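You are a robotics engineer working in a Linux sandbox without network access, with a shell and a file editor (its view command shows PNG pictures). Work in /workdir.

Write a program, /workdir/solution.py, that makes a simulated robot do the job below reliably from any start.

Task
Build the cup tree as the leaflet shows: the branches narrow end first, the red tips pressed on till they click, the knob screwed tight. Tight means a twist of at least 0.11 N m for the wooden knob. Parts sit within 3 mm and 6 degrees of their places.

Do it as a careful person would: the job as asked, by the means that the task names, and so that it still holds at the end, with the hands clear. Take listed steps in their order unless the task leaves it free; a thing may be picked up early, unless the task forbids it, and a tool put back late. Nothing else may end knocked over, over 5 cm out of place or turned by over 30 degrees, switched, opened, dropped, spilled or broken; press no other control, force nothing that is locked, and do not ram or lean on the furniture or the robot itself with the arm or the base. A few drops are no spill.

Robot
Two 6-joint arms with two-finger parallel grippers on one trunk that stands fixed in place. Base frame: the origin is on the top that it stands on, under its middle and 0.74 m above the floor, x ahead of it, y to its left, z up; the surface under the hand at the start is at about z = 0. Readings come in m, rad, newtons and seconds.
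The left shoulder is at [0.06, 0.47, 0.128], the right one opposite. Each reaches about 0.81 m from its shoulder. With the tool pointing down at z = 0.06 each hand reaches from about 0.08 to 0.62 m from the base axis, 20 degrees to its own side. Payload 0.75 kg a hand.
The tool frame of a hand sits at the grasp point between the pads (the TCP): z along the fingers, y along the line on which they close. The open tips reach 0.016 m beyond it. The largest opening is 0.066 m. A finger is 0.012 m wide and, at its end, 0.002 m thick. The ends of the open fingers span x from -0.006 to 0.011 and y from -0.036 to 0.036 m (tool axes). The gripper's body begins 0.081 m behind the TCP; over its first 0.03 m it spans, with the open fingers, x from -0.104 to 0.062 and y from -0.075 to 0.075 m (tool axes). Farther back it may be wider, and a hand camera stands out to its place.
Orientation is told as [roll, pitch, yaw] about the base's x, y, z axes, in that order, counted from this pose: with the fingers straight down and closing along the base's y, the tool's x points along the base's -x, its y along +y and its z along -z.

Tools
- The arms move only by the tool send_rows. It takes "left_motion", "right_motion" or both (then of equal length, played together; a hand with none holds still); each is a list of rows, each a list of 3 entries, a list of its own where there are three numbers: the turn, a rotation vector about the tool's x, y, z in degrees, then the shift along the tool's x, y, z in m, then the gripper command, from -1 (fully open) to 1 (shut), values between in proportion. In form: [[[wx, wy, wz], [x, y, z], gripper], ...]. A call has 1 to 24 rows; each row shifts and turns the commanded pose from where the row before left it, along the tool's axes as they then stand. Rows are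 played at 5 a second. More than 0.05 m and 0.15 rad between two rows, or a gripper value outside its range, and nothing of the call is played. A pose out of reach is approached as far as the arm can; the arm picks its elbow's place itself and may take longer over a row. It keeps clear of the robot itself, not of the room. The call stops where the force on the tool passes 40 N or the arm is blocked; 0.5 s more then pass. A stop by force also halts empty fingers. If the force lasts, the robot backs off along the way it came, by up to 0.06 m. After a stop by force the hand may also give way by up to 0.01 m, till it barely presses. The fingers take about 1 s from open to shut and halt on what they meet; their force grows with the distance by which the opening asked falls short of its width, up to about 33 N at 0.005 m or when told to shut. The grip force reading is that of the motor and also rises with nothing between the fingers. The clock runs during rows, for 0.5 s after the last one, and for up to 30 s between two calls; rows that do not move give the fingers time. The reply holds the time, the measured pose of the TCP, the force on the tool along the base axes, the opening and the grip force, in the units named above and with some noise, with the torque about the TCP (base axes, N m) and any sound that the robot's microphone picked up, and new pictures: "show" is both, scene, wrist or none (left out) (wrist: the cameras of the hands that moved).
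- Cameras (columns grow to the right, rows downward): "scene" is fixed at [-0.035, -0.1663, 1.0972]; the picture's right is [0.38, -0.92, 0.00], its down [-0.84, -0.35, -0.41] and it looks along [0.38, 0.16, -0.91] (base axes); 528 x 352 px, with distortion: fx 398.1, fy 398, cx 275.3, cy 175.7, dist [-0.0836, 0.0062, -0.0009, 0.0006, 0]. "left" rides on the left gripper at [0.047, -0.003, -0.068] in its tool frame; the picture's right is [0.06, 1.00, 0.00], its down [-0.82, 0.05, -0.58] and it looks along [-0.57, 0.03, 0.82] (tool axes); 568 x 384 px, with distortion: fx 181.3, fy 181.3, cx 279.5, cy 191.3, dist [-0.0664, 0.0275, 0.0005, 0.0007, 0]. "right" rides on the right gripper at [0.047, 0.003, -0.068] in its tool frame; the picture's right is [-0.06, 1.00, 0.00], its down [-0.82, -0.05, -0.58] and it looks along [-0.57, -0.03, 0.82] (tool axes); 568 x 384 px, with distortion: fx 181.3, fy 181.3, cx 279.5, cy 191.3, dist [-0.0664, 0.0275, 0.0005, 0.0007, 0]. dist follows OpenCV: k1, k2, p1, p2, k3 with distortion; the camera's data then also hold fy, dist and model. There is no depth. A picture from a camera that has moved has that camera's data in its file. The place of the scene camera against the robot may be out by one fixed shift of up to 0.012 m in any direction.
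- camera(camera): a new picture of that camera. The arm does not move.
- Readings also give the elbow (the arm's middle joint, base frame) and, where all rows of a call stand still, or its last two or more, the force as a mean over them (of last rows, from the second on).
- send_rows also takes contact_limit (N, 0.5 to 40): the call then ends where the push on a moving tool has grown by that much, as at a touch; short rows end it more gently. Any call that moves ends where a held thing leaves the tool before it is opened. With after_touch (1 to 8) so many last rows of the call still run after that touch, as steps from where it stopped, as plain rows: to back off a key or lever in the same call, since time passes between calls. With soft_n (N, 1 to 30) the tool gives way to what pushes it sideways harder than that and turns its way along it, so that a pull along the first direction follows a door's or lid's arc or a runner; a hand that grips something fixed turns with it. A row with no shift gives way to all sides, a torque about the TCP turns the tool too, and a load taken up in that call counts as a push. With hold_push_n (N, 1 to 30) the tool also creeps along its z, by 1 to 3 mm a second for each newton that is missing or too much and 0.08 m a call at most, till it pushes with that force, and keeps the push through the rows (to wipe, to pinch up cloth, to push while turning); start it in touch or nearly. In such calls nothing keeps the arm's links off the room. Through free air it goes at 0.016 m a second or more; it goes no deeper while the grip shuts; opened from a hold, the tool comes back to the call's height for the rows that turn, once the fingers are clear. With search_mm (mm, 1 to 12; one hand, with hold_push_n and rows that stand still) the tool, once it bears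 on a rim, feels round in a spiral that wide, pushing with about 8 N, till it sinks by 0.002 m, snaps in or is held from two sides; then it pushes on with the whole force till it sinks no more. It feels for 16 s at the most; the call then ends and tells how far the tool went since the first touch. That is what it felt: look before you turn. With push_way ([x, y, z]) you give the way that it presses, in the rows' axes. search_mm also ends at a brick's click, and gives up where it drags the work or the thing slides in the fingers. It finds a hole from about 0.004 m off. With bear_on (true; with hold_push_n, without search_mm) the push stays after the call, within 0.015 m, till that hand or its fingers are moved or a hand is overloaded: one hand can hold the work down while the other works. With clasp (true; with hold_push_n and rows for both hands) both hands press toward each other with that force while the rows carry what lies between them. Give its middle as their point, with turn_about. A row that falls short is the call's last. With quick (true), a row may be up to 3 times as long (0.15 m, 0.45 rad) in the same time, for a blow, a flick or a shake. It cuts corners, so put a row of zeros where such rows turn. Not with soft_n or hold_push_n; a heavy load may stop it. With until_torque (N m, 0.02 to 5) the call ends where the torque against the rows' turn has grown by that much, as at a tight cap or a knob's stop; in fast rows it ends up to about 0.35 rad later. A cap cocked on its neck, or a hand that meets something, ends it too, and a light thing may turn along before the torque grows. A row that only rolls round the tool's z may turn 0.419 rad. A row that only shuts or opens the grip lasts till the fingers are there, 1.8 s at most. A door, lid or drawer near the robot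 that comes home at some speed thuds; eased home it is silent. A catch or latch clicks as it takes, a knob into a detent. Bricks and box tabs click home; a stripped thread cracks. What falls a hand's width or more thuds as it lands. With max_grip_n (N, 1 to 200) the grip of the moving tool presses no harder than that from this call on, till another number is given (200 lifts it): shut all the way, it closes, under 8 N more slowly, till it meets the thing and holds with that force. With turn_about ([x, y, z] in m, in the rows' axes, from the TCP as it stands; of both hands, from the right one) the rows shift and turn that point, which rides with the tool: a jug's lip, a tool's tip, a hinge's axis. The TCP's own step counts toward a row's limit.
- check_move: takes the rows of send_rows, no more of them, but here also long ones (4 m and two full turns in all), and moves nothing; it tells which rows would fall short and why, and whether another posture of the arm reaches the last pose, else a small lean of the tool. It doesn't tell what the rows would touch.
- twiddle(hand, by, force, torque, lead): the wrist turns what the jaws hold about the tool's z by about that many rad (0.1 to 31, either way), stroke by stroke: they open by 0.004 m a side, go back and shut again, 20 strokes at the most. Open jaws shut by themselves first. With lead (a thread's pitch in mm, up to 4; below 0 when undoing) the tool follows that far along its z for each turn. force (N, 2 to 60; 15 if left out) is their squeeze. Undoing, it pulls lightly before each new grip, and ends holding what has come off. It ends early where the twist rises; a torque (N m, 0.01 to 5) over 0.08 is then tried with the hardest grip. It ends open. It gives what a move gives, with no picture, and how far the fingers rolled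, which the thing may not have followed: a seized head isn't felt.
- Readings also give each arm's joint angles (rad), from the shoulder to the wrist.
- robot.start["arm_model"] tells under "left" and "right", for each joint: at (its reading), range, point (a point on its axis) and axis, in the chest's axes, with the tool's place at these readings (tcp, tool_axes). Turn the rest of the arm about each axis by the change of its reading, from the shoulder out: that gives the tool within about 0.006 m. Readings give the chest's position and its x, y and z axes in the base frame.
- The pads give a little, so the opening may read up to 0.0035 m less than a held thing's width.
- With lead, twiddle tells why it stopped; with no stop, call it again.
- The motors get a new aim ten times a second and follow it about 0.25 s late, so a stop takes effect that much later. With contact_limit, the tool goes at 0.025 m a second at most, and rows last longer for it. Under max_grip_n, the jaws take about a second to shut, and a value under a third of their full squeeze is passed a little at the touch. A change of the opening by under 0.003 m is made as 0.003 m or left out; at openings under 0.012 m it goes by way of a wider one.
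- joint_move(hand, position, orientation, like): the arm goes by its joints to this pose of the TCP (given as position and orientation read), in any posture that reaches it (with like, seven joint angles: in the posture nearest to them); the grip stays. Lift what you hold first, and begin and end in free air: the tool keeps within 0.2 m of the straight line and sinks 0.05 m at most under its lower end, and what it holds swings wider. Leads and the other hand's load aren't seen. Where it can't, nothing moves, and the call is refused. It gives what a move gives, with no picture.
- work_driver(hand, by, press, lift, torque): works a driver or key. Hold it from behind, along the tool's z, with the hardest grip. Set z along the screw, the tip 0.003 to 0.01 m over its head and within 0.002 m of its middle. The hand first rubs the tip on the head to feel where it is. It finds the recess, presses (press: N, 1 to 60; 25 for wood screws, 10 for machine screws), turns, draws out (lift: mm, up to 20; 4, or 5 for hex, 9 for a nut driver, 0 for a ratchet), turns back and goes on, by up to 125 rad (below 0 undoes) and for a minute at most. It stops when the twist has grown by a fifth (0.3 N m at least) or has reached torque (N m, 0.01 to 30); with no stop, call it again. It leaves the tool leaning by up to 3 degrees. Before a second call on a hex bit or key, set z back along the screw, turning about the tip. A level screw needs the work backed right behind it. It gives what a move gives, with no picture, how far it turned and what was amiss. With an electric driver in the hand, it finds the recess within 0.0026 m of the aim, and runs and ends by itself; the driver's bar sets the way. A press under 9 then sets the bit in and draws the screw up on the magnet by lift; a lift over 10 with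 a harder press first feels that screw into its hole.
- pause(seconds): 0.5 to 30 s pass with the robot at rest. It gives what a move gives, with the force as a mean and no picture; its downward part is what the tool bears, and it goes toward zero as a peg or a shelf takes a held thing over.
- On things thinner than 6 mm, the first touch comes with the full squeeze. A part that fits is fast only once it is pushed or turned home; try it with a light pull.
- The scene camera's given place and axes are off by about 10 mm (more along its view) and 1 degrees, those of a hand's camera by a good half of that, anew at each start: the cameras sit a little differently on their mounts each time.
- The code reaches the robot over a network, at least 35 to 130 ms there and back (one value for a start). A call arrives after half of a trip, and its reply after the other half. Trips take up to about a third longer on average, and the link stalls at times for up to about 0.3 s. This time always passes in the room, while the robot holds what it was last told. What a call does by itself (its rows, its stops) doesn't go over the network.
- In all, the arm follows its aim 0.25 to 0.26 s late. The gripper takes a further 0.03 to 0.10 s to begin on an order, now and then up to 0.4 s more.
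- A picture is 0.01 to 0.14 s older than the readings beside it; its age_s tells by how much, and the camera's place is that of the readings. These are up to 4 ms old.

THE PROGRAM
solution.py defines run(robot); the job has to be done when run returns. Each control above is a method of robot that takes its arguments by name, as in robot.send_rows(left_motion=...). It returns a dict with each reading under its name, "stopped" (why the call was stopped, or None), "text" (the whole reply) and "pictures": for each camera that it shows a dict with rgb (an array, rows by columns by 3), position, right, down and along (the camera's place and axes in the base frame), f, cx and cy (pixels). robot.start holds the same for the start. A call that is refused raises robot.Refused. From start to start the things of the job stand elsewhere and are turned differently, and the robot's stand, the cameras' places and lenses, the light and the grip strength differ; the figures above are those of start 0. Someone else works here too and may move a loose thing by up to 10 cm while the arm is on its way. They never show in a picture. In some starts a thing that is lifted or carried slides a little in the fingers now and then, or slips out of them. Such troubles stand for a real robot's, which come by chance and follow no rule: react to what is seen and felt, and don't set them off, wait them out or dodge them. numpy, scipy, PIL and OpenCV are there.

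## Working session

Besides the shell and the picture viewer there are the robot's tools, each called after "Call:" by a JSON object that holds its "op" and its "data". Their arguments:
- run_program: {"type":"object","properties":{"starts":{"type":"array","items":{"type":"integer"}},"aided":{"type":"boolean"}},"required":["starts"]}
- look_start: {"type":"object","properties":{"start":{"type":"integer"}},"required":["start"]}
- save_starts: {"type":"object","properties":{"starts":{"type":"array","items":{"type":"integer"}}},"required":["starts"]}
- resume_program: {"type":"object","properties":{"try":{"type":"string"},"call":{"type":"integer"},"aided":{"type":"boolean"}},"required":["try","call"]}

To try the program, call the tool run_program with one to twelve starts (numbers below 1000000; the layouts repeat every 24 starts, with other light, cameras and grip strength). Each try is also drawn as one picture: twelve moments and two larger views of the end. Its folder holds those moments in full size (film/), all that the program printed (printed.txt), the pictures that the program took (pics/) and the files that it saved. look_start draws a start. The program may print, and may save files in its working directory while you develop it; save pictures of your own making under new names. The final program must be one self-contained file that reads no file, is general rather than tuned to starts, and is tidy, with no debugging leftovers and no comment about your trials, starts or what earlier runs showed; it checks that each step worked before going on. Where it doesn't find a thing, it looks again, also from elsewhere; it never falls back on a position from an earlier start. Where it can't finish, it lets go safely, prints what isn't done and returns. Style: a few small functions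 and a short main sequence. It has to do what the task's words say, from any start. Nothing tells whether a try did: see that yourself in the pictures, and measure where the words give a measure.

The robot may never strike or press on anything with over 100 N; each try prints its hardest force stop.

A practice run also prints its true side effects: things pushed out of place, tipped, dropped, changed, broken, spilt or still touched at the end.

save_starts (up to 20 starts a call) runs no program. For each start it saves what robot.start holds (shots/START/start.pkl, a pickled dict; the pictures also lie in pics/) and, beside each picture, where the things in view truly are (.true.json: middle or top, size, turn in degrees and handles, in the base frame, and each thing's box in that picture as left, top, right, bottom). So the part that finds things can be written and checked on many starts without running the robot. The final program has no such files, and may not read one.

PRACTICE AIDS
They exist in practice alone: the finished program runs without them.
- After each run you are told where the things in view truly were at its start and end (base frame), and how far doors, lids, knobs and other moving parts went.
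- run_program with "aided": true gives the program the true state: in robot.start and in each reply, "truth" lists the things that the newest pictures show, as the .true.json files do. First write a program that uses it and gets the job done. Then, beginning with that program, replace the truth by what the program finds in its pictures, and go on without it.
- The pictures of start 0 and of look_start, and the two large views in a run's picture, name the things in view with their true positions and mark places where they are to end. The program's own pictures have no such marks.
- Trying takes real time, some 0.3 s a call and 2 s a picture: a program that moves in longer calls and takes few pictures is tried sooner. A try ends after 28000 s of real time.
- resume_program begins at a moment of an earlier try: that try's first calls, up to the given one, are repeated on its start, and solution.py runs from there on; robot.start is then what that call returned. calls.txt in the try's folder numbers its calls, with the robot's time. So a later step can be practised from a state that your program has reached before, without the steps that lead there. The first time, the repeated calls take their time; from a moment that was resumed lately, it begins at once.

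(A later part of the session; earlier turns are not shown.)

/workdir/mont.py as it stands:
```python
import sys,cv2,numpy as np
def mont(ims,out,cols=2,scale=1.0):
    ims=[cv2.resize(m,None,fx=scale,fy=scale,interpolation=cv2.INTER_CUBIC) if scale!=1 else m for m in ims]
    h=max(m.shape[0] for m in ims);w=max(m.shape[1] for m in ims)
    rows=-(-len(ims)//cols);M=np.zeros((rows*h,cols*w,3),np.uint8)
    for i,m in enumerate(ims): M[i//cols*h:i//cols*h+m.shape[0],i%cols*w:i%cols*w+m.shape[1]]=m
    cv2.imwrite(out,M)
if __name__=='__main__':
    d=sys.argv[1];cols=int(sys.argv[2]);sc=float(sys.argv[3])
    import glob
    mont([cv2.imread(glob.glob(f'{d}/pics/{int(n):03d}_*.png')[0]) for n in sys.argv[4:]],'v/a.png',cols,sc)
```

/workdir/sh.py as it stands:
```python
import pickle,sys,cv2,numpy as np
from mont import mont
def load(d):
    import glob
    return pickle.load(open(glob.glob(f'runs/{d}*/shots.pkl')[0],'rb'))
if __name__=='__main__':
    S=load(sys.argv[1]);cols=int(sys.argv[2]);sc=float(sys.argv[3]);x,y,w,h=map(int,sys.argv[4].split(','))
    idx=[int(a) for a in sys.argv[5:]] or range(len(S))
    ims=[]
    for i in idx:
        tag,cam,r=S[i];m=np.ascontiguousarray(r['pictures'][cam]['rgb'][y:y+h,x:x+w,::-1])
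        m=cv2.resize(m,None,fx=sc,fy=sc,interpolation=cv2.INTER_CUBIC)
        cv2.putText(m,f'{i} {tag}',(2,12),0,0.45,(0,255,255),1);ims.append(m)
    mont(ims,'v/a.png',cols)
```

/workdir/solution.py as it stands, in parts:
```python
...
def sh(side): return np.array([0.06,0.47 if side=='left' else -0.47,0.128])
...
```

```bash
cd /workdir; mkdir -p src
cat > src/a_geom.py <<'EOF'
"""Build the cup tree: four branches, four red tips, then the wooden knob."""
import itertools

import cv2
import numpy as np
from scipy.spatial.transform import Rotation

X, Y, Z = np.eye(3)
RNG = np.random.default_rng(0)


class Trouble(Exception):
    """A step did not go as planned."""


# ------------------------------------------------------------------ geometry

def unit(v):
    v = np.asarray(v, float)
    return v / np.maximum(np.linalg.norm(v, axis=-1, keepdims=True), 1e-12)


def norm(v):
    return float(np.linalg.norm(v))


def turn(w):
    return Rotation.from_rotvec(w).as_matrix()


def rotvec(R):
    return Rotation.from_matrix(R).as_rotvec()


def about(axis, angle):
    """Rotation about the x (0), y (1) or z (2) axis."""
    i, j = (axis + 1) % 3, (axis + 2) % 3
    R = np.eye(3)
    R[i, i] = R[j, j] = np.cos(angle)
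    R[j, i] = np.sin(angle)
    R[i, j] = -R[j, i]
    return R


def swing(a, b):
    """The least rotation that takes direction a to direction b."""
    c = np.cross(a, b)
    return turn(unit(c) * np.arctan2(norm(c), a @ b))


def wrap(angle, period=2 * np.pi):
    return (angle + period / 2) % period - period / 2


def heading(angle):
    return np.array([np.cos(angle), np.sin(angle), 0.0])


class Pose:
    """A rigid placement; a @ b chains two, a @ points carries points."""

    def __init__(self, p=(0, 0, 0), R=np.eye(3)):
        self.p, self.R = np.array(p, float), np.array(R, float)

    def __matmul__(self, other):
        if isinstance(other, Pose):
            return Pose(self.R @ other.p + self.p, self.R @ other.R)
        return np.asarray(other, float) @ self.R.T + self.p

    def __add__(self, shift):
        return Pose(self.p + shift, self.R)

    @property
    def inv(self):
        return Pose(-self.p @ self.R, self.R.T)

    @property
    def z(self):
        return self.R[:, 2]

    def turned(self, R, pivot):
        return Pose(pivot + R @ (self.p - pivot), R @ self.R)

    def towards(self, other, share):
        w = rotvec(self.R.T @ other.R)
        return Pose(self.p + share * (other.p - self.p), self.R @ turn(share * w))

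    def gap(self, other):
        return norm(other.p - self.p), norm(rotvec(self.R.T @ other.R))


# ---------------------------------------------------------------- kinematics

UPPER_ARM, UPPER_BEND, FOREARM, WRIST_TO_TCP = 0.3059, 0.196, 0.3, 0.1997
JOINT_LOW = np.array([-3.05, -1.81, 0.035, -3.05, -1.83, -3.05])
JOINT_HIGH = np.array([3.05, 1.22, 3.10, 3.05, 2.199, 3.05])
FLANGE = about(1, np.pi / 2)
FINGERS_DOWN = np.diag([-1.0, 1.0, -1.0])


class Linkage:
    """The six-joint arm on one side; the left one mirrors the right."""

    def __init__(self, side):
        self.mirror = -1 if side == "left" else 1
        self.shoulder = np.array([0.06, -0.47 * self.mirror, 0.128])

    def links(self, q):
        """Elbow, wrist and tool pose at these joint angles."""
        waist = about(2, self.mirror * q[0])
        elbow = self.shoulder + UPPER_ARM * (waist @ about(1, q[1] + UPPER_BEND))[:, 2]
        fore = waist @ about(1, q[1] + q[2] - np.pi / 2)
        wrist = elbow + FOREARM * fore[:, 0]
        R = fore @ about(0, self.mirror * q[3]) @ about(1, q[4]) @ about(0, self.mirror * q[5]) @ FLANGE
        return elbow, wrist, Pose(wrist + WRIST_TO_TCP * R[:, 2], R)

    def tool(self, q):
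        return self.links(q)[2]

    def joints(self, pose):
        """Joint angles for a tool pose, or None beyond the arm's length."""
        w = pose.p - WRIST_TO_TCP * pose.z - self.shoulder
        out, span = np.hypot(w[0], w[1]), norm(w)
        if not 0.05 < span < UPPER_ARM + FOREARM - 1e-4:
            return None
        waist = np.arctan2(w[1], w[0])
        up = np.arctan2(out, w[2]) - np.arccos((UPPER_ARM ** 2 + span ** 2 - FOREARM ** 2) / (2 * UPPER_ARM * span))
        fore = np.arctan2(UPPER_ARM * np.cos(up) - w[2], out - UPPER_ARM * np.sin(up))
        M = (about(2, waist) @ about(1, fore)).T @ pose.R @ FLANGE.T
        return np.array([self.mirror * waist, up - UPPER_BEND, fore + np.pi / 2 - up + UPPER_BEND,
                         self.mirror * np.arctan2(M[1, 0], -M[2, 0]), np.arccos(np.clip(M[0, 0], -1, 1)),
                         self.mirror * np.arctan2(M[0, 1], M[0, 2])])

    def ease(self, q):
        """How far (about rad) a posture is from limits and singular postures."""
        if q is None:
            return -1.0
        _, wrist, _ = self.links(q)
        off_waist = norm((wrist - self.shoulder)[:2])
        return min((q - JOINT_LOW).min(), (JOINT_HIGH - q).min(), q[2] - 0.38, q[4] - 0.25,
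                   2.5 - abs(q[3]), 5 * (off_waist - 0.1))
EOF
cat > src/b_vision.py <<'EOF'


# ------------------------------------------------- pictures and edge fitting

class View:
    """A picture with its camera's pose; `blind` marks pixels to leave out."""

    def __init__(self, picture, pose):
        self.rgb = cv2.GaussianBlur(picture["rgb"].astype(np.float32), (0, 0), 0.5)
        self.pose = pose
        self.focus = np.array([picture["f"], picture.get("fy", picture["f"])])
        self.centre = np.array([picture["cx"], picture["cy"]])
        self.lens = np.array(picture.get("dist", np.zeros(5)), float)
        self.blind = np.zeros(self.rgb.shape[:2], np.uint8)

    def seen_from(self, frame):
        """The same view with its camera's pose told in another frame."""
        other = object.__new__(View)
        other.__dict__.update(self.__dict__, pose=frame.inv @ self.pose)
        return other

    def _pixel(self, xy):
        k1, k2, p1, p2, k3 = self.lens[:5]
        x, y = xy[..., 0], xy[..., 1]
        r2 = np.minimum(x * x + y * y, 6.0)
        scale = 1 + r2 * (k1 + r2 * (k2 + r2 * k3))
        bent = np.stack([x * scale + 2 * p1 * x * y + p2 * (r2 + 2 * x * x),
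                         y * scale + 2 * p2 * x * y + p1 * (r2 + 2 * y * y)], -1)
        return bent * self.focus + self.centre

    def project(self, points):
        c = (np.asarray(points) - self.pose.p) @ self.pose.R
        return self._pixel(c[..., :2] / np.maximum(c[..., 2:], 1e-3))

    def ray(self, uv):
        xy = (np.asarray(uv, float) - self.centre) / self.focus
        for _ in range(20):
            xy = xy + 0.7 * (uv - self._pixel(xy)) / self.focus
        return unit(np.concatenate([xy, np.ones_like(xy[..., :1])], -1) @ self.pose.R.T)

    def at_height(self, uv, z):
        ray = self.ray(uv)
        return self.pose.p + ray * (z - self.pose.p[2]) / np.minimum(ray[..., 2:], -1e-3)

    def shows(self, uv):
        rows, columns = self.blind.shape
        u, v = np.round(np.clip(uv, -9, 9999)).astype(int).T
        inside = (u > 1) & (v > 1) & (u < columns - 2) & (v < rows - 2)
        return (inside & (self.blind[v * inside, u * inside] == 0)).T


def sample(image, uv):
    uv = uv.astype(np.float32)
    return cv2.remap(image, uv[..., 0], uv[..., 1], cv2.INTER_LINEAR, borderMode=cv2.BORDER_REPLICATE)


class Rod:
    """A solid cylinder from `start` to `end`. Its sides and the listed rings
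    (place along it from 0 to 1, radius, shade) show as edges. A shade of +1 says
    that the outside is the brighter, 0 that it may be either."""

    def __init__(self, start, end, radius, shade=0, rings=(), step=0.003):
        self.start, self.end = np.array(start, float), np.array(end, float)
        self.radius, self.shade, self.rings, self.step = radius, shade, rings, step
        self.length, self.axis = norm(self.end - self.start), unit(self.end - self.start)

    def placed(self, pose):
        return Rod(pose @ self.start, pose @ self.end, self.radius, self.shade, self.rings, self.step)

    def edges(self, eye):
        """Rows of point, tangent, outward direction and shade, as seen from `eye`."""
        away = eye - self.start - self.axis * ((eye - self.start) @ self.axis)
        u = unit(away + 1e-9 * np.cross(self.axis, [0.6, 0.7, 0.2]))
        v = np.cross(self.axis, u)
        c = min(self.radius / max(norm(away), 1e-9), 1.0)
        n = int(self.length / self.step) if c < 1 else 0
        along = self.start + np.outer((np.arange(n) + 0.5) / max(n, 1), self.end - self.start)
        rows = [np.c_[along + self.radius * out, np.tile(np.r_[self.axis, out, self.shade], (n, 1))]
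                for out in (c * u + s * np.sqrt(1 - c * c) * v for s in (1, -1))]
        for place, radius, shade in self.rings:
            n = int(np.clip(2800 * radius, 16, 90))
            t = np.arange(n)[:, None] * 2 * np.pi / n
            out = np.cos(t) * u + np.sin(t) * v
            middle = self.start + place * (self.end - self.start)
            rows.append(np.c_[middle + radius * out, np.cross(self.axis, out), out, np.full(n, shade)])
        return np.vstack(rows)

    def hides(self, points, eye, swell=-0.0003):
        w, d = points - self.start, eye - points
        wa, da = w @ self.axis, d @ self.axis + 1e-12
        wp, dp = w - np.outer(wa, self.axis), d - np.outer(da, self.axis)
        a, b = (dp * dp).sum(1) + 1e-12, (wp * dp).sum(1)
        disc = b * b - a * ((wp * wp).sum(1) - (self.radius + swell) ** 2)
        root = np.sqrt(np.maximum(disc, 0))
        t0, t1 = (-swell - wa) / da, (self.length + swell - wa) / da
        enter = np.maximum(np.maximum((-b - root) / a, np.minimum(t0, t1)), 0)
        leave = np.minimum(np.minimum((-b + root) / a, np.maximum(t0, t1)), 1)
        return (disc > 0) & (leave > enter)


class Line:
    """A straight edge that hides nothing."""

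    def __init__(self, start, end, outward, count, shade=1):
        t = np.linspace(0.08, 0.95, count)[:, None]
        self.rows = np.c_[start + t * (end - start), np.tile(np.r_[unit(end - start), outward, shade], (count, 1))]

    def edges(self, eye):
        return self.rows

    def hides(self, points, eye):
        return np.zeros(len(points), bool)


def outline(view, shape, pose, blockers=()):
    """The shape's visible edge points: place, pixel, outward normal in the picture, shade."""
    eye = pose.inv @ view.pose.p
    rows = np.vstack([part.edges(eye) for part in shape])
    rows = rows[~np.any([part.hides(rows[:, :3], eye) for part in shape], 0)]
    points = pose @ rows[:, :3]
    uv = view.project(points)
    keep = view.shows(uv)
    for rod in blockers:
        keep &= ~rod.hides(points, view.pose.p, swell=0.0015)
    rows, points, uv = rows[keep], points[keep], uv[keep]
    normal = unit(view.project(points + 1e-4 * rows[:, 3:6] @ pose.R.T) - uv)[:, ::-1] * [1, -1]
    outward = view.project(points + 1e-4 * rows[:, 6:9] @ pose.R.T) - uv
    normal *= np.where((outward * normal).sum(1) < 0, -1, 1)[:, None]
    return points, uv, normal, rows[:, 9]


def contrast(view, uv, normal, shade, reach):
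    """Edge strength (0 to 1) at half-pixel steps across each edge point."""
    across = np.arange(-reach - 1, reach + 1.01, 0.5)[None, :, None] * normal[:, None]
    tangent = normal[:, ::-1] * [-1, 1]
    line = sum(sample(view.rgb, (uv + s * tangent)[:, None] + across) for s in (-1, 0, 1)) / 3
    step = line[:, 4:] - line[:, :-4]
    level = cv2.blur(line.mean(2), (13, 1))[:, 2:-2] + 12
    strength = np.linalg.norm(step, axis=2) / level
    strength *= np.where(shade[:, None] * step.mean(2) < 0, 0.3, 1)
    return strength / (strength + 0.25)


def freedom(shifts=(), turns=()):
    """The motions a fit may use, each given as one standard deviation."""
    return np.array([np.r_[s, 0, 0, 0] for s in shifts] + [np.r_[0, 0, 0, t] for t in turns]).T


class Fit:
    """Moves a guessed pose until the edges of a shape lie on edges of pictures.
    `sights` lists (view, shape, blockers); `free` comes from freedom()."""

    def __init__(self, sights, guess, pivot, free, search=(12, 5)):
        self.sights, self.guess, self.pivot, self.free = sights, guess, np.array(pivot, float), free
        self.x = np.zeros(free.shape[1])
        self.match, self.count = 0.0, 0
        for k, reach in enumerate(search):
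            self._search(reach, reach / search[0])
        for blur in (1.8, 1.3, 1.0, 0.8, 0.7):
            self._refine(blur)
        self.pose = self._pose(self.x)

    def _pose(self, x):
        twist = self.free @ x
        return self.guess.turned(turn(twist[3:]), self.pivot) + twist[:3]

    def _measure(self, reach):
        pose = self._pose(self.x)
        pivot = self.pivot + (self.free @ self.x)[:3]
        slopes, strengths = [np.zeros((0, len(self.x)))], [np.zeros((0, 4 * reach + 1))]
        for view, shape, blockers in self.sights:
            points, uv, normal, shade = outline(view, shape, pose, blockers)
            if len(points):
                moves = [t[:3] + np.cross(t[3:], points - pivot) for t in self.free.T]
                slopes.append(np.stack([((view.project(points + 0.01 * m) - uv) * normal).sum(1) * 100 for m in moves], 1))
                strengths.append(contrast(view, uv, normal, shade, reach))
        return np.vstack(slopes), np.vstack(strengths)

    def _search(self, reach, width):
        slope, strength = self._measure(reach)
        if len(slope) < 8:
            return
        strength = cv2.GaussianBlur(strength, (0, 0), sigmaX=reach / 5, sigmaY=0.01)
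        strength[:, [0, -1]] = strength.mean(1, keepdims=True)
        tries = np.vstack([0 * self.x, RNG.normal(size=(500 * len(self.x), len(self.x))) * 1.2 * width])
        for _ in range(5):
            at = np.clip(np.round(2 * (tries @ slope.T + reach)).astype(int), 0, 4 * reach)
            score = 2 * strength[np.arange(len(slope)), at].sum(1) - 0.5 * ((tries + self.x) ** 2).sum(1)
            best = tries[np.argsort(-score)[:30]]
            mix = RNG.normal(size=(600, len(best))) / np.sqrt(len(best))
            tries = np.vstack([best, best[RNG.integers(10, size=600)] + 0.7 * mix @ (best - best.mean(0))])
        self.x = self.x + best[0]

    def _refine(self, blur):
        slope, strength = self._measure(4)
        before, here, after = strength[:, :-2], strength[:, 1:-1], strength[:, 2:]
        peak = (here >= before) & (here > after)
        at = np.arange(-3.5, 3.6, 0.5) + peak * 0.25 * (before - after) / np.minimum(before - 2 * here + after, -1e-9)
        weight = peak * here ** 2 * np.exp(-0.5 * (at / blur) ** 2)
        total = weight.sum(1)
        offset, trust = (weight * at).sum(1) / (total + 1e-9), total / (total + 0.08)
        normal = slope.T @ (slope * trust[:, None]) + np.eye(len(self.x))
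        self.x = self.x + np.linalg.solve(normal, slope.T @ (trust * offset) - self.x)
        self.spread = self.free @ np.linalg.inv(normal) @ self.free.T
        self.count, self.match = len(trust), trust.sum() / max(len(trust), 1)
EOF
cat > src/c_parts.py <<'EOF'


# ----------------------------------------------------------------- the parts

BASE_RADIUS, POST_TOP, STUD_TOP = 0.065, 0.2, 0.211
BRANCH_LENGTH, BRANCH_RADIUS, NARROW_LENGTH, NARROW_RADIUS = 0.09, 0.00635, 0.022, 0.005
SLANT = np.radians(44.5)


def socket(k):
    """The mouth of socket k in the stand's frame: z points out of it, x up towards the post."""
    R = about(2, k * np.pi / 2) @ about(1, SLANT) @ about(2, np.pi)
    return Pose(0.0315 * heading(k * np.pi / 2) + (0.1559 if k % 2 else 0.1008) * Z, R)


SOCKETS = [socket(k) for k in range(4)]
STAND = [Rod(0 * Z, 0.0065 * Z, BASE_RADIUS, rings=[(0, BASE_RADIUS, 1), (1, BASE_RADIUS, 0)], step=1),
         Rod(0.0065 * Z, 0.0195 * Z, 0.015, rings=[(1, 0.015, 0)], step=0.006),
         Rod(0.02 * Z, POST_TOP * Z, 0.0109, rings=[(1, 0.0109, 0)], step=0.004),
         Rod(POST_TOP * Z, STUD_TOP * Z, 0.0035, rings=[(1, 0.0035, 0)])]
STAND += [Rod(z * Z, (z + 0.0292) * Z, 0.013, 1, [(0, 0.013, 0), (1, 0.013, 0)]) for z in (0.0556, 0.1114)]
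STAND += [Rod(s.p - 0.04 * s.z, s.p, 0.0084, 1, [(1, 0.0084, 0), (1, 0.0052, 1)], 0.002) for s in SOCKETS]

# A branch's frame sits at its narrow end, with z towards the wide one.
BRANCH = [Rod(0 * Z, NARROW_LENGTH * Z, NARROW_RADIUS, rings=[(0, NARROW_RADIUS, 0)], step=0.002),
          Rod((NARROW_LENGTH + 0.004) * Z, BRANCH_LENGTH * Z, BRANCH_RADIUS,
              rings=[(1, BRANCH_RADIUS, 0), (1, BRANCH_RADIUS - 0.001, 1)])]

# Per finger: corners of its tip (camera side first), then a point far back on the edge from each.
FINGER_POINTS = {-1: np.array([[8.9, 0.55, 17.7], [-0.75, -0.05, 16.2], [15.2, 15.6, -15], [-19.9, 5.3, -35]]) / 1000,
                 1: np.array([[9.15, 0.5, 17.35], [-0.55, -0.15, 15.95], [15.95, 13.8, -15], [-18.6, 4.9, -35]]) / 1000}
PAD = np.array([0.0035, 0, 0.006])


def finger_points(side, opening):
    return (FINGER_POINTS[side] + Y * opening / 2) * [1, side, 1]


def finger_shape(opening):
    lines = []
    for side in (-1, 1):
        near, far, near_back, far_back = finger_points(side, opening)
        lines += [Line(near, near_back, X + side * Y, 16), Line(near, far, Z - side * Y, 6),
                  Line(far, far_back, -X - side * Y, 16)]
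    return lines


def blank_fingers(view, tool, opening):
    """Mark the pixels that the fingers cover."""
    rows, columns = view.blind.shape
    for side, border in ((-1, 0), (1, columns)):
        near, far, near_back, far_back = view.project(tool @ finger_points(side, opening))
        low = far + (far_back - far) * (rows - far[1]) / max(far_back[1] - far[1], 1)
        corners = [near, far, low, (border, rows), (border, near_back[1] - 12), near_back]
        cv2.fillPoly(view.blind, [np.round(corners).astype(np.int32)], 1)
    view.blind = cv2.dilate(view.blind, np.ones((5, 5), np.uint8))
EOF
cat > src/d_hand.py <<'EOF'


# ------------------------------------------------------------------ the hand

FULL_OPENING = 0.066
JOINT_PLAY = np.array([3.0, 9.0, 7.5, 4.0, 3.0, 3.5]) / 1000


def picture_pose(picture):
    axes = np.c_[picture["right"], picture["down"], picture["along"]]
    return Pose(picture["position"], Rotation.from_matrix(axes).as_matrix())


class Hand:
    """One arm: its readings, the pose it was last told, and its camera."""

    def __init__(self, robot, side):
        self.robot, self.side, self.arm = robot, side, Linkage(side)
        self.read(robot.start)
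        self.aim, self.grip = self.pose, 1 - 2 * min(self.opening / FULL_OPENING, 1)
        self.slack = np.zeros(6)
        self.mount = Pose()

    def read(self, reply):
        self.reply = reply
        R = Rotation.from_euler("xyz", reply[self.side + "_orientation"]).as_matrix() @ FINGERS_DOWN
        self.pose = Pose(reply[self.side + "_position"], R)
        self.q = np.delete(reply[self.side + "_joint angles"], 2)
        self.force = np.array(reply[self.side + "_force"])
        self.opening = reply[self.side + "_grip_width"]
        return reply

    def play(self, poses, **options):
        """Send one row for each pose. False if the arm stopped or fell short."""
        for first in range(0, len(poses), 24):
            rows, before, told = [], self.q, self.arm.joints(self.aim)
            for pose in poses[first:first + 24]:
                step = self.aim.inv @ pose
                rows.append([np.degrees(rotvec(step.R)).tolist(), step.p.tolist(), float(self.grip)])
                self.aim = pose
            reply = self.read(self.robot.send_rows(**{self.side + "_motion": rows}, **options))
            if reply["stopped"] or "out of reach" in reply["text"]:
                self.aim, self.slack = self.pose, np.zeros(6)
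                return False
            self._track_slack(before, told)
        return True

    def _track_slack(self, before, told):
        """Follow where in its friction band (-1 to 1) each joint's command lies."""
        now = self.arm.joints(self.aim)
        if told is not None and now is not None:
            self.slack = np.clip(self.slack + (now - told - (self.q - before)) / JOINT_PLAY, -1, 1)
            self.slack = np.where(abs(self.q - before) > 0.004, np.sign(self.q - before), self.slack)

    def line(self, goal, step=0.03):
        """Poses on the straight way from the commanded pose to the goal."""
        shift, angle = self.aim.gap(goal)
        n = max(1, int(np.ceil(max(shift / step, angle / 0.12))))
        return [self.aim.towards(goal, (k + 1) / n) for k in range(n)]

    def arc(self, q0, q1):
        """Poses along a straight line in joint space."""
        for n in itertools.count(1):
            poses = [self.arm.tool(q0 + (q1 - q0) * k / n) for k in range(n + 1)]
            gaps = np.array([a.gap(b) for a, b in zip(poses, poses[1:])])
            if (gaps.max(0) < [0.04, 0.135]).all():
                return poses[1:]

    def steer(self, goal, step=0.015, **options):
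        """Move the measured pose to the goal, allowing for the joints' friction."""
        wanted, told, now = (self.arm.joints(p) for p in (goal, self.aim, self.pose))
        if wanted is None or told is None or now is None or abs(wanted - now).max() > 0.8:
            return self.play(self.line(goal, step), **options)
        error = wanted - now
        way = np.where(abs(error) > 0.0011, np.sign(error), 0)
        change = abs(way) * (error + 0.8 * JOINT_PLAY * (way - self.slack))
        return self.play(self.line(self.arm.tool(told + change), step), **options)

    def settle(self, goal, point=PAD, within=0.0008, tries=6):
        """Steer until a point that rides with the tool is where the goal puts it."""
        for _ in range(tries):
            if norm(self.pose @ point - goal @ point) < within:
                break
            if not self.steer(goal):
                raise Trouble("the %s hand was stopped" % self.side)

    def set_opening(self, width, **options):
        self.grip = float(np.clip(1 - 2 * width / FULL_OPENING, -1, 1))
        self.play([self.aim], **options)

    def _view(self, picture):
        return View(picture, self.pose @ self.mount @ self.pose.inv @ picture_pose(picture))

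    def look(self):
        view = self._view(self.robot.camera(camera=self.side)["pictures"][self.side])
        view.tool, view.opening = self.pose, self.opening
        blank_fingers(view, self.pose, self.opening)
        return view

    def calibrate(self, views):
        """Find the camera's true place on the hand from the fingers in its pictures."""
        sights = []
        for view in views:
            local = view.seen_from(view.tool)
            local.blind = 0 * view.blind
            sights.append((local, finger_shape(view.opening), ()))
        camera = sights[0][0].pose
        free = freedom((camera.R * [0.0035, 0.0035, 0.007]).T, 0.006 * np.eye(3))
        fit = Fit(sights, Pose(), camera.p, free, search=(45, 18, 7))
        if fit.match > 0.55:
            self.mount = fit.pose.inv @ self.mount
        return fit
EOF
cat > src/dev.py <<'EOF'


# ---- dev only
import pickle
np.set_printoptions(suppress=True, linewidth=200)
SH=[]
def mm(v,k=1): return np.round(1000*np.asarray(v),k)
def deg(v): return np.round(np.degrees(v),1)
def truth(r,name): return [t for t in r.get('truth',[]) if name in t['name']]
def notes(r): return [l for l in r['text'].split('\n') if not any(l.startswith(a) for a in('time','left_','right_','chest','left joints','right joints','stops so far'))]
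class Spy:
    def __init__(s,robot): s.r=robot; s.start=robot.start; s.Refused=robot.Refused; s.last=robot.start; s.n=0; s.tag=''; s.truth=robot.start.get('truth',[]); s.moves=[]
    def __getattr__(s,name):
        def call(**k):
            r=getattr(s.r,name)(**k); s.n+=1
            if name=='camera':
                s.truth=r.get('truth',[]); SH.append((f'{s.tag}#{s.n}',k['camera'],{**{a:b for a,b in s.last.items() if a!='pictures'},**r}))
            elif name!='check_move':
                s.last=r; t=notes(r)
                if t: print('   NOTE',s.n,name,[x[:230] for x in t])
            return r
        return call
def save(extra=None):
    pickle.dump(SH,open('shots.pkl','wb')); pickle.dump(extra,open('log.pkl','wb'))
def frame(z,xhint):
    z=unit(z); y=unit(np.cross(z,xhint)); return np.c_[np.cross(y,z),y,z]
def sph(az,tilt): az,tilt=np.radians([az,tilt]); return np.array([np.sin(tilt)*np.cos(az),np.sin(tilt)*np.sin(az),np.cos(tilt)])
def viewpose(target,az,tilt,dist,row=150):
    v=-sph(az,tilt); R=frame(v,sph(az,tilt+90))@about(1,np.arctan2(0.57,0.82)+np.arctan((row-191)/181.))
    return Pose(np.asarray(target)-v*dist-R@[0.047,0,-0.068],R)
def jump(h,goal): return h.play(h.arc(h.arm.joints(h.aim),h.arm.joints(goal)))
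def draw(view,shape,pose,blockers=(),box=(190,0,190,260),sc=3,img=None):
    x,y,w,h=box
    if img is None:
        img=cv2.resize(view.rgb[y:y+h,x:x+w,::-1],None,fx=sc,fy=sc,interpolation=cv2.INTER_CUBIC); img=(255*(np.clip(img,0,255)/255.)**0.7).astype(np.uint8)
    for q in (outline(view,shape,pose,blockers)[1]-[x,y]+.5)*sc-.5: cv2.circle(img,tuple(int(round(a)) for a in q),1,(0,0,255),-1)
    return img
EOF
cat > mk.sh <<'EOF'
#!/bin/bash
# mk.sh [experiment file]: build solution.py
cd /workdir; cat src/[a-z]_*.py > core.py; cat core.py src/dev.py > coredev.py
if [ -n "$1" ]; then cat coredev.py $1 > solution.py; else cp core.py solution.py; fi
python3 -m py_compile solution.py
EOF
chmod +x mk.sh; mkdir -p ex; cat > ex/e1.py <<'EOF'
def run(robot):
    robot=Spy(robot); L=Hand(robot,'left'); log=[]
    st=truth(robot.start,'stand')[0]; c=np.array(st['centre'][:2]+[0]); rng=np.random.default_rng(1)
    views=[]; n=0
    while n<16:
        g=viewpose(c+[0,0,0.11],rng.uniform(0,360),rng.uniform(0,55),rng.uniform(0.21,0.27),120)
        g=g.turned(turn(g.z*rng.normal()*0.25),g.p)
        q=L.arm.joints(g)
        if L.arm.ease(q)<0.08 or g.p[2]<0.235: continue
        path=L.arc(L.arm.joints(L.aim),q)
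        if min(p.p[2] for p in path)<0.235 or max(p.p[0] for p in path)>0.47 or min(norm(p.p[:2]-0.15*p.z[:2]) for p in path)<0.16: continue
        L.play(path); n+=1
        errs=[]
        if n%2:
            for k in range(5):
                errs.append(round(norm(L.pose.p-g.p)*1000,1)); log.append((L.arm.joints(g),L.arm.joints(L.aim),L.arm.joints(L.pose),L.slack.copy(),k)); L.steer(g)
            print(errs,round(norm(L.pose.p-g.p)*1000,1))
        views.append(L.look())
    f=L.calibrate(views[:3]); print(mm(L.mount.p),f.match)
    save(log)
EOF
./mk.sh ex/e1.py
```

```text
(no output)
```

Call:
{"op": "run_program", "data": {"starts": [0,1,2,3], "aided": true}}

```text
start 0: the program ran to its end; ended at 101 s after 77 calls; force stops 0; side effects: none; picture: runs/008_start0/film.png
truly, at the start (base frame, m): cup tree stand middle [0.225, 0.172, 0.106], turned 104.0 degrees; steel branch middle [0.273, 0.353, 0.051], turned -75.0 degrees; steel branch middle [0.317, 0.364, 0.051], turned -75.0 degrees; steel branch middle [0.362, 0.376, 0.051], turned -75.0 degrees; steel branch middle [0.406, 0.387, 0.051], turned -75.0 degrees; red tip cap middle [0.368, 0.09, 0.01], turned -108.0 degrees; red tip cap middle [0.308, 0.031, 0.01], turned 145.0 degrees; red tip cap middle [0.056, 0.196, 0.01], turned -175.0 degrees; red tip cap middle [0.048, 0.132, 0.01], turned -134.0 degrees; wooden knob middle [0.386, 0.262, 0.018], turned 137.0 degrees; wooden branch holder middle [0.34, 0.37, 0.012], turned 15.0 degrees; white rack base middle [0.275, -0.5, 0.02], turned -90.0 degrees; leaflet middle [0.584, 0.253, 0.133], turned -90.0 degrees; leaflet middle [0.579, -0.5, 0.133], turned -90.0 degrees; long bright tube middle [0.272, -0.23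, 0.022], turned -90.0 degrees; teal locking strip middle [0.382, -0.265, 0.007], turned 0.0 degrees
truly, at the end (base frame, m): cup tree stand middle [0.225, 0.172, 0.106], turned 104.0 degrees; steel branch middle [0.273, 0.353, 0.051], turned -75.0 degrees; steel branch middle [0.317, 0.364, 0.051], turned -75.0 degrees; steel branch middle [0.362, 0.376, 0.051], turned -75.0 degrees; steel branch middle [0.406, 0.387, 0.051], turned -75.0 degrees; red tip cap middle [0.368, 0.09, 0.01], turned -108.0 degrees; red tip cap middle [0.308, 0.031, 0.01], turned 145.0 degrees; red tip cap middle [0.056, 0.196, 0.01], turned -175.0 degrees; red tip cap middle [0.048, 0.132, 0.01], turned -134.0 degrees; wooden knob middle [0.386, 0.262, 0.018], turned 137.0 degrees; wooden branch holder middle [0.34, 0.37, 0.012], turned 15.0 degrees; white rack base middle [0.275, -0.5, 0.02], turned -90.0 degrees; leaflet middle [0.579, -0.5, 0.133], turned -90.0 degrees; long bright tube middle [0.272, -0.23, 0.022], turned -90.0 degrees; teal locking strip middle [0.382, -0.265, 0.007], turned 0.0 degrees; black side rail middle [0.33, -0.24, 0.017], turned 0.0 degrees
[4.7, 0.7, 0.8, 0.4, 0.5] 0.9
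[1.6, 0.5, 2.0, 1.5, 1.2] 1.9
[2.3, 0.6, 0.8, 2.7, 1.3] 1.4
[3.7, 0.6, 0.7, 0.7, 1.6] 0.9
[2.2, 0.7, 0.5, 2.3, 2.7] 1.3
[5.3, 1.1, 0.8, 1.6, 0.4] 4.8
[6.1, 0.8, 0.9, 1.2, 1.2] 0.9
[6.0, 0.5, 0.8, 0.4, 0.5] 0.9
[ 3.9 -4.6 -2.1] 0.8240383071407495

start 1: the program ran to its end; ended at 103 s after 76 calls; force stops 0; side effects: none; picture: runs/008_start1/film.png
truly, at the start (base frame, m): cup tree stand middle [0.164, 0.134, 0.106], turned 180.0 degrees; steel branch middle [0.308, 0.263, 0.051], turned -56.0 degrees; steel branch middle [0.347, 0.289, 0.051], turned -56.0 degrees; steel branch middle [0.385, 0.315, 0.051], turned -56.0 degrees; steel branch middle [0.423, 0.34, 0.051], turned -56.0 degrees; red tip cap middle [0.33, -0.01, 0.01], turned -56.0 degrees; red tip cap middle [0.257, 0.07, 0.01], turned 79.0 degrees; red tip cap middle [0.436, 0.173, 0.01], turned -134.0 degrees; red tip cap middle [0.231, -0.072, 0.01], turned -169.0 degrees; wooden knob middle [0.396, -0.104, 0.018], turned 3.0 degrees; white rack base middle [0.325, -0.55, 0.02], turned -90.0 degrees; wooden branch holder middle [0.366, 0.302, 0.012], turned 34.0 degrees; long bright tube middle [0.291, -0.28, 0.022], turned -90.0 degrees; long bright tube middle [0.322, -0.28, 0.022], turned -90.0 degrees; long bright tube middle [0.26, -0.28, 0.022], turned -90.0 degrees; long bright tube middle [0.229, -0.28, 0.022], turned -90.0 degrees
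truly, at the end (base frame, m): cup tree stand middle [0.164, 0.134, 0.106], turned 180.0 degrees; steel branch middle [0.385, 0.315, 0.051], turned -56.0 degrees; steel branch middle [0.423, 0.34, 0.051], turned -56.0 degrees; red tip cap middle [0.33, -0.01, 0.01], turned -56.0 degrees; red tip cap middle [0.257, 0.07, 0.01], turned 79.0 degrees; red tip cap middle [0.436, 0.173, 0.01], turned -134.0 degrees; red tip cap middle [0.231, -0.072, 0.01], turned -169.0 degrees; wooden knob middle [0.396, -0.104, 0.018], turned 3.0 degrees; wooden branch holder middle [0.366, 0.302, 0.012], turned 34.0 degrees; white rack base middle [0.325, -0.55, 0.02], turned -90.0 degrees; long bright tube middle [0.291, -0.28, 0.022], turned -90.0 degrees; long bright tube middle [0.322, -0.28, 0.022], turned -90.0 degrees; long bright tube middle [0.26, -0.28, 0.022], turned -90.0 degrees; long bright tube middle [0.229, -0.28, 0.022], turned -90.0 degrees; black side rail middle [0.38, -0.29, 0.017], turned 0.0 degrees; long bright tube middle [0.198, -0.28, 0.022], turned -90.0 degrees
[2.5, 0.6, 0.8, 1.1, 1.6] 0.5
[0.8, 0.7, 2.5, 0.7, 1.5] 0.8
[2.5, 1.1, 1.0, 0.7, 0.7] 0.7
[5.7, 0.7, 1.0, 0.8, 0.8] 1.0
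[2.7, 0.5, 1.1, 1.1, 1.1] 1.4
[7.4, 0.6, 1.0, 2.2, 1.2] 0.9
[4.5, 0.7, 0.9, 0.7, 1.7] 1.0
[2.9, 0.7, 2.4, 1.4, 1.1] 1.7
[-7.2  6.4  4.9] 0.7313871725062832

start 2: the program ran to its end; ended at 98 s after 77 calls; force stops 0; side effects: none; picture: runs/008_start2/film.png
truly, at the start (base frame, m): cup tree stand middle [0.335, 0.124, 0.106], turned -5.0 degrees; steel branch middle [0.345, 0.338, 0.051], turned -76.0 degrees; steel branch middle [0.39, 0.349, 0.051], turned -76.0 degrees; steel branch middle [0.435, 0.36, 0.051], turned -76.0 degrees; steel branch middle [0.479, 0.371, 0.051], turned -76.0 degrees; red tip cap middle [0.203, 0.226, 0.01], turned 169.0 degrees; red tip cap middle [0.332, -0.039, 0.01], turned -72.0 degrees; red tip cap middle [0.235, 0.164, 0.01], turned -87.0 degrees; red tip cap middle [0.146, 0.078, 0.01], turned 138.0 degrees; wooden knob middle [0.408, -0.009, 0.018], turned -123.0 degrees; wooden branch holder middle [0.412, 0.354, 0.012], turned 14.0 degrees; white rack base middle [0.325, -0.5, 0.02], turned -90.0 degrees; long bright tube middle [0.291, -0.23, 0.022], turned -90.0 degrees; long bright tube middle [0.322, -0.23, 0.022], turned -90.0 degrees; long bright tube middle [0.26, -0.23, 0.022], turned -90.0 degrees; long bright tube middle [0.229, -0.23, 0.022], turned -90.0 degrees
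truly, at the end (base frame, m): cup tree stand middle [0.335, 0.124, 0.106], turned -5.0 degrees; steel branch middle [0.345, 0.338, 0.051], turned -76.0 degrees; steel branch middle [0.39, 0.349, 0.051], turned -76.0 degrees; steel branch middle [0.435, 0.36, 0.051], turned -76.0 degrees; steel branch middle [0.479, 0.371, 0.051], turned -76.0 degrees; red tip cap middle [0.203, 0.226, 0.01], turned 169.0 degrees; red tip cap middle [0.332, -0.039, 0.01], turned -72.0 degrees; red tip cap middle [0.235, 0.164, 0.01], turned -87.0 degrees; red tip cap middle [0.146, 0.078, 0.01], turned 138.0 degrees; wooden knob middle [0.408, -0.009, 0.018], turned -123.0 degrees; white rack base middle [0.325, -0.5, 0.02], turned -90.0 degrees; wooden branch holder middle [0.412, 0.354, 0.012], turned 14.0 degrees; leaflet middle [0.624, 0.169, 0.133], turned -91.0 degrees; long bright tube middle [0.291, -0.23, 0.022], turned -90.0 degrees; long bright tube middle [0.322, -0.23, 0.022], turned -90.0 degrees; long bright tube middle [0.26, -0.23, 0.022], turned -90.0 degrees
[4.3, 1.6, 3.1, 1.3, 0.7] 0.9
[4.3, 1.9, 1.4, 0.4, 0.5] 1.8
[1.0, 1.3, 1.6, 1.6, 2.1] 0.9
[4.7, 3.6, 1.7, 4.5, 6.6] 2.7
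[1.8, 1.6, 0.9, 2.1, 2.0] 0.6
[8.4, 1.0, 1.5, 1.2, 1.2] 1.8
[2.7, 6.6, 1.3, 7.6, 3.3] 5.7
[5.5, 0.9, 1.1, 1.4, 1.5] 0.3
[-1.2  1.9  0.8] 0.7778326622787549

start 3: the program ran to its end; ended at 106 s after 78 calls; force stops 0; side effects: none; picture: runs/008_start3/film.png
truly, at the start (base frame, m): cup tree stand middle [0.257, 0.101, 0.106], turned 111.0 degrees; steel branch middle [0.224, 0.333, 0.051], turned -99.0 degrees; steel branch middle [0.27, 0.326, 0.051], turned -99.0 degrees; steel branch middle [0.315, 0.319, 0.051], turned -99.0 degrees; steel branch middle [0.361, 0.311, 0.051], turned -99.0 degrees; red tip cap middle [0.21, -0.062, 0.01], turned 137.0 degrees; red tip cap middle [0.332, 0.235, 0.01], turned 142.0 degrees; red tip cap middle [0.387, -0.054, 0.01], turned 108.0 degrees; red tip cap middle [0.387, 0.002, 0.01], turned 37.0 degrees; wooden knob middle [0.338, -0.152, 0.018], turned 10.0 degrees; white rack base middle [0.275, -0.55, 0.02], turned -90.0 degrees; long bright tube middle [0.272, -0.28, 0.022], turned -90.0 degrees; black side rail middle [0.33, -0.29, 0.017], turned 0.0 degrees; long bright tube middle [0.241, -0.28, 0.022], turned -90.0 degrees; teal locking strip middle [0.382, -0.315, 0.007], turned 0.0 degrees; wooden branch holder middle [0.293, 0.322, 0.012], turned -9.0 degrees
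truly, at the end (base frame, m): cup tree stand middle [0.257, 0.101, 0.106], turned 111.0 degrees; steel branch middle [0.224, 0.333, 0.051], turned -99.0 degrees; steel branch middle [0.27, 0.326, 0.051], turned -99.0 degrees; steel branch middle [0.315, 0.319, 0.051], turned -99.0 degrees; steel branch middle [0.361, 0.311, 0.051], turned -99.0 degrees; red tip cap middle [0.21, -0.062, 0.01], turned 137.0 degrees; red tip cap middle [0.332, 0.235, 0.01], turned 142.0 degrees; red tip cap middle [0.387, -0.054, 0.01], turned 108.0 degrees; red tip cap middle [0.387, 0.002, 0.01], turned 37.0 degrees; wooden knob middle [0.338, -0.152, 0.018], turned 10.0 degrees; white rack base middle [0.275, -0.55, 0.02], turned -90.0 degrees; wooden branch holder middle [0.293, 0.322, 0.012], turned -9.0 degrees; leaflet middle [0.528, 0.198, 0.133], turned -91.0 degrees; long bright tube middle [0.272, -0.28, 0.022], turned -90.0 degrees; black side rail middle [0.33, -0.29, 0.017], turned 0.0 degrees; long bright tube middle [0.241, -0.28, 0.022], turned -90.0 degrees
[2.8, 2.7, 1.6, 1.5, 1.0] 0.7
[3.3, 1.1, 1.4, 2.0, 0.7] 2.2
[2.6, 5.2, 1.9, 4.0, 1.4] 1.6
[6.2, 1.7, 0.4, 1.4, 0.8] 1.1
[7.0, 0.8, 2.6, 2.0, 1.8] 1.5
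[2.7, 1.1, 1.7, 3.8, 3.6] 3.7
[1.6, 0.7, 3.5, 0.9, 2.4] 1.7
[4.3, 0.8, 1.4, 1.3, 1.6] 0.4
[  2.7   3.5 -10.5] 0.7985945069542044
```

```bash
cd /workdir; cat > an.py <<'EOF'
from coredev import *
import glob
from mont import mont
class R_:
    def __init__(s,r): s.start=r
def views_of(d,side='left',calib=(0,1,2)):
    S=[s for s in pickle.load(open(d+'/shots.pkl','rb')) if s[1]==side]
    h=Hand(R_(S[0][2]),side)
    def mk(r):
        h.read(r); h.robot.camera=lambda camera:r; v=h.look(); v.r=r; return v
    h.calibrate([mk(S[i][2]) for i in calib])
    V=[mk(s[2]) for s in S]
    for v,s in zip(V,S): v.tag=s[0]
    return h,V
def true_stand(r):
    t=truth(r,'stand')[0]; return Pose(t['centre'][:2]+[0],about(2,np.radians(t['yaw'])))
EOF
cat > a1.py <<'EOF'
from an import *
import time
out={}
for d in sorted(glob.glob('runs/008_*')):
    log=pickle.load(open(d+'/log.pkl','rb'))
    # friction: on reversal, play = (dcmd-dq)/2
    P=[[] for _ in range(6)]
    for a,b in zip(log,log[1:]):
        if b[4]==0: continue
        dq=b[2]-a[2]; dc=b[1]-a[1]
        for j in range(6):
            if abs(a[3][j])==1 and dq[j]*a[3][j]<-0.0012: P[j].append(abs(dc[j]-dq[j])/2*1000)
    print(d,[(round(float(np.median(p)),1),len(p)) if p else None for p in P])
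    h,V=views_of(d); S=true_stand(V[0].r); rows=[];t0=time.time()
    for v in V:
        f=Fit([(v,STAND,())],S,v.tool.p,freedom(0.004*np.eye(3),0.035*np.eye(3)),search=(20,8,4))
        T=S@f.pose.inv@v.tool
        rows.append((h.arm.joints(v.tool),v.tool,T,f.match,f.count,f.spread))
    out[d]=rows;print((time.time()-t0)/len(V))
    for q,t,T,m,c,s in rows[:6]: print(q.round(2),mm(T.p-t.p),deg(rotvec(T.R@t.R.T)),round(m,2),c)
    print(np.round([r[3] for r in rows],2))
pickle.dump(out,open('v/err.pkl','wb'))
EOF
python3 a1.py
```

```text
runs/008_start0 [(2.3, 8), (5.9, 4), (6.5, 4), (3.0, 10), (2.2, 8), (2.6, 9)]
0.17020922899246216
[ 1.03 -0.3   1.69  0.03  1.59 -0.29] [3.9 1.5 0.3] [ 1.7 -1.1  0.9] 0.7 490
[0.89 0.02 1.36 0.18 1.84 1.1 ] [ 3.9  3.5 -0.8] [ 1.9 -0.9  0.2] 0.68 399
[ 1.06 -0.67  2.2   0.    1.1  -0.16] [6.7 0.9 0.5] [ 2.  -0.5 -0.7] 0.7 537
[ 0.91 -0.11  1.62  0.14  1.61 -1.32] [ 2.3  1.8 -1. ] [ 2. -1. -0.] 0.75 526
[ 1.09  0.01  1.4  -0.02  1.76  2.41] [4.4 4.9 0.8] [ 1.3 -1.2  0.5] 0.7 468
[ 0.8   0.08  1.38  0.23  1.82 -2.08] [ 0.2  1.9 -1.3] [ 2.2 -1.  -0.3] 0.75 509
[0.7  0.68 0.7  0.75 0.7  0.75 0.77 0.7  0.7  0.68 0.69 0.7  0.76 0.68 0.68 0.75]
runs/008_start1 [(2.5, 7), (6.2, 1), (6.9, 4), (2.5, 10), (3.4, 7), (1.4, 14)]
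0.13558878004550934
[ 1.3  -0.27  1.66 -0.02  1.58 -0.03] [-6.  -9.   0.7] [-2.   0.   1.1] 0.63 501
[1.09 0.01 1.38 0.19 1.79 1.3 ] [-4.8 -7.5  0.3] [-1.8 -0.8  0.5] 0.61 408
[ 1.47 -0.61  2.16 -0.22  1.11  0.3 ] [-8.1 -8.7  3.2] [-2.   0.7  0.2] 0.62 476
[ 1.12 -0.12  1.62  0.13  1.57 -1.11] [-6.5 -8.3 -1.2] [-1.7 -0.7  1.8] 0.65 501
[ 1.28  0.06  1.35 -0.01  1.77  2.61] [-6.9 -6.5 -0.7] [-2.1 -0.5  0.9] 0.57 474
[ 0.95  0.39  1.    0.33  2.09 -2.21] [-7.8 -5.4 -3.5] [-1.3 -1.5  2.3] 0.7 533
[0.63 0.61 0.62 0.65 0.57 0.7  0.7  0.65 0.7  0.62 0.64 0.58 0.62 0.6  0.63 0.66]
runs/008_start2 [(1.7, 6), (6.9, 5), (6.8, 10), (2.6, 13), (2.1, 14), (1.6, 5)]
0.14744780957698822
[ 0.84  0.04  1.32  0.06  1.62 -0.48] [-2.3 -4.9  1.1] [-2.3  1.9  0.9] 0.71 514
[0.77 0.5  0.65 0.2  2.08 1.04] [-1.5 -1.   2.1] [-2.6  1.4  0. ] 0.66 405
[ 0.78 -0.31  1.94  0.18  1.01 -0.5 ] [-0.9 -3.9  5.4] [-2.2  2.   1.2] 0.7 497
[ 0.77  0.28  1.11  0.15  1.74 -1.44] [-4.8 -4.   2.2] [-2.3  0.9  1. ] 0.69 499
[ 0.93  0.41  0.84 -0.02  1.92  2.25] [-3.7 -0.8  1.5] [-2.7  1.4  0.9] 0.66 467
[ 1.3   0.57  0.74 -0.51  2.04  1.72] [-1.4  1.2 -1.6] [-2.4  2.6  0.1] 0.67 541
[0.71 0.66 0.7  0.69 0.66 0.67 0.74 0.78 0.68 0.68 0.69 0.77 0.63 0.69 0.74 0.69]
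runs/008_start3 [(1.3, 5), (7.3, 4), (6.4, 8), (2.5, 9), (1.8, 8), (2.5, 10)]
0.14258044958114624
[ 1.06 -0.05  1.43  0.02  1.59 -0.27] [-1.4 -2.5  0.8] [ 0.  -0.9  2.3] 0.66 493
[0.93 0.31 0.96 0.2  1.94 1.17] [ 0.6 -0.8  0.1] [ 0.7 -0.6  1.8] 0.68 403
[ 1.09 -0.4   2.02 -0.02  0.99 -0.12] [-1.3 -3.3  1.9] [ 0.1 -0.   2.4] 0.69 537
[ 0.95  0.15  1.31  0.14  1.65 -1.27] [ 0.6 -1.3 -0.8] [-0.4  0.1  0.4] 0.66 511
[ 1.1   0.31  1.   -0.02  1.86  2.42] [ 0.4  1.  -0.9] [-0.  -0.4  1.9] 0.67 487
[ 0.86  0.37  0.96  0.25  1.93 -2.  ] [-1.3 -0.2 -2.7] [-0.   0.2  2.1] 0.71 507
[0.66 0.68 0.69 0.66 0.67 0.71 0.73 0.64 0.65 0.66 0.68 0.7  0.67 0.64 0.7  0.67]
```

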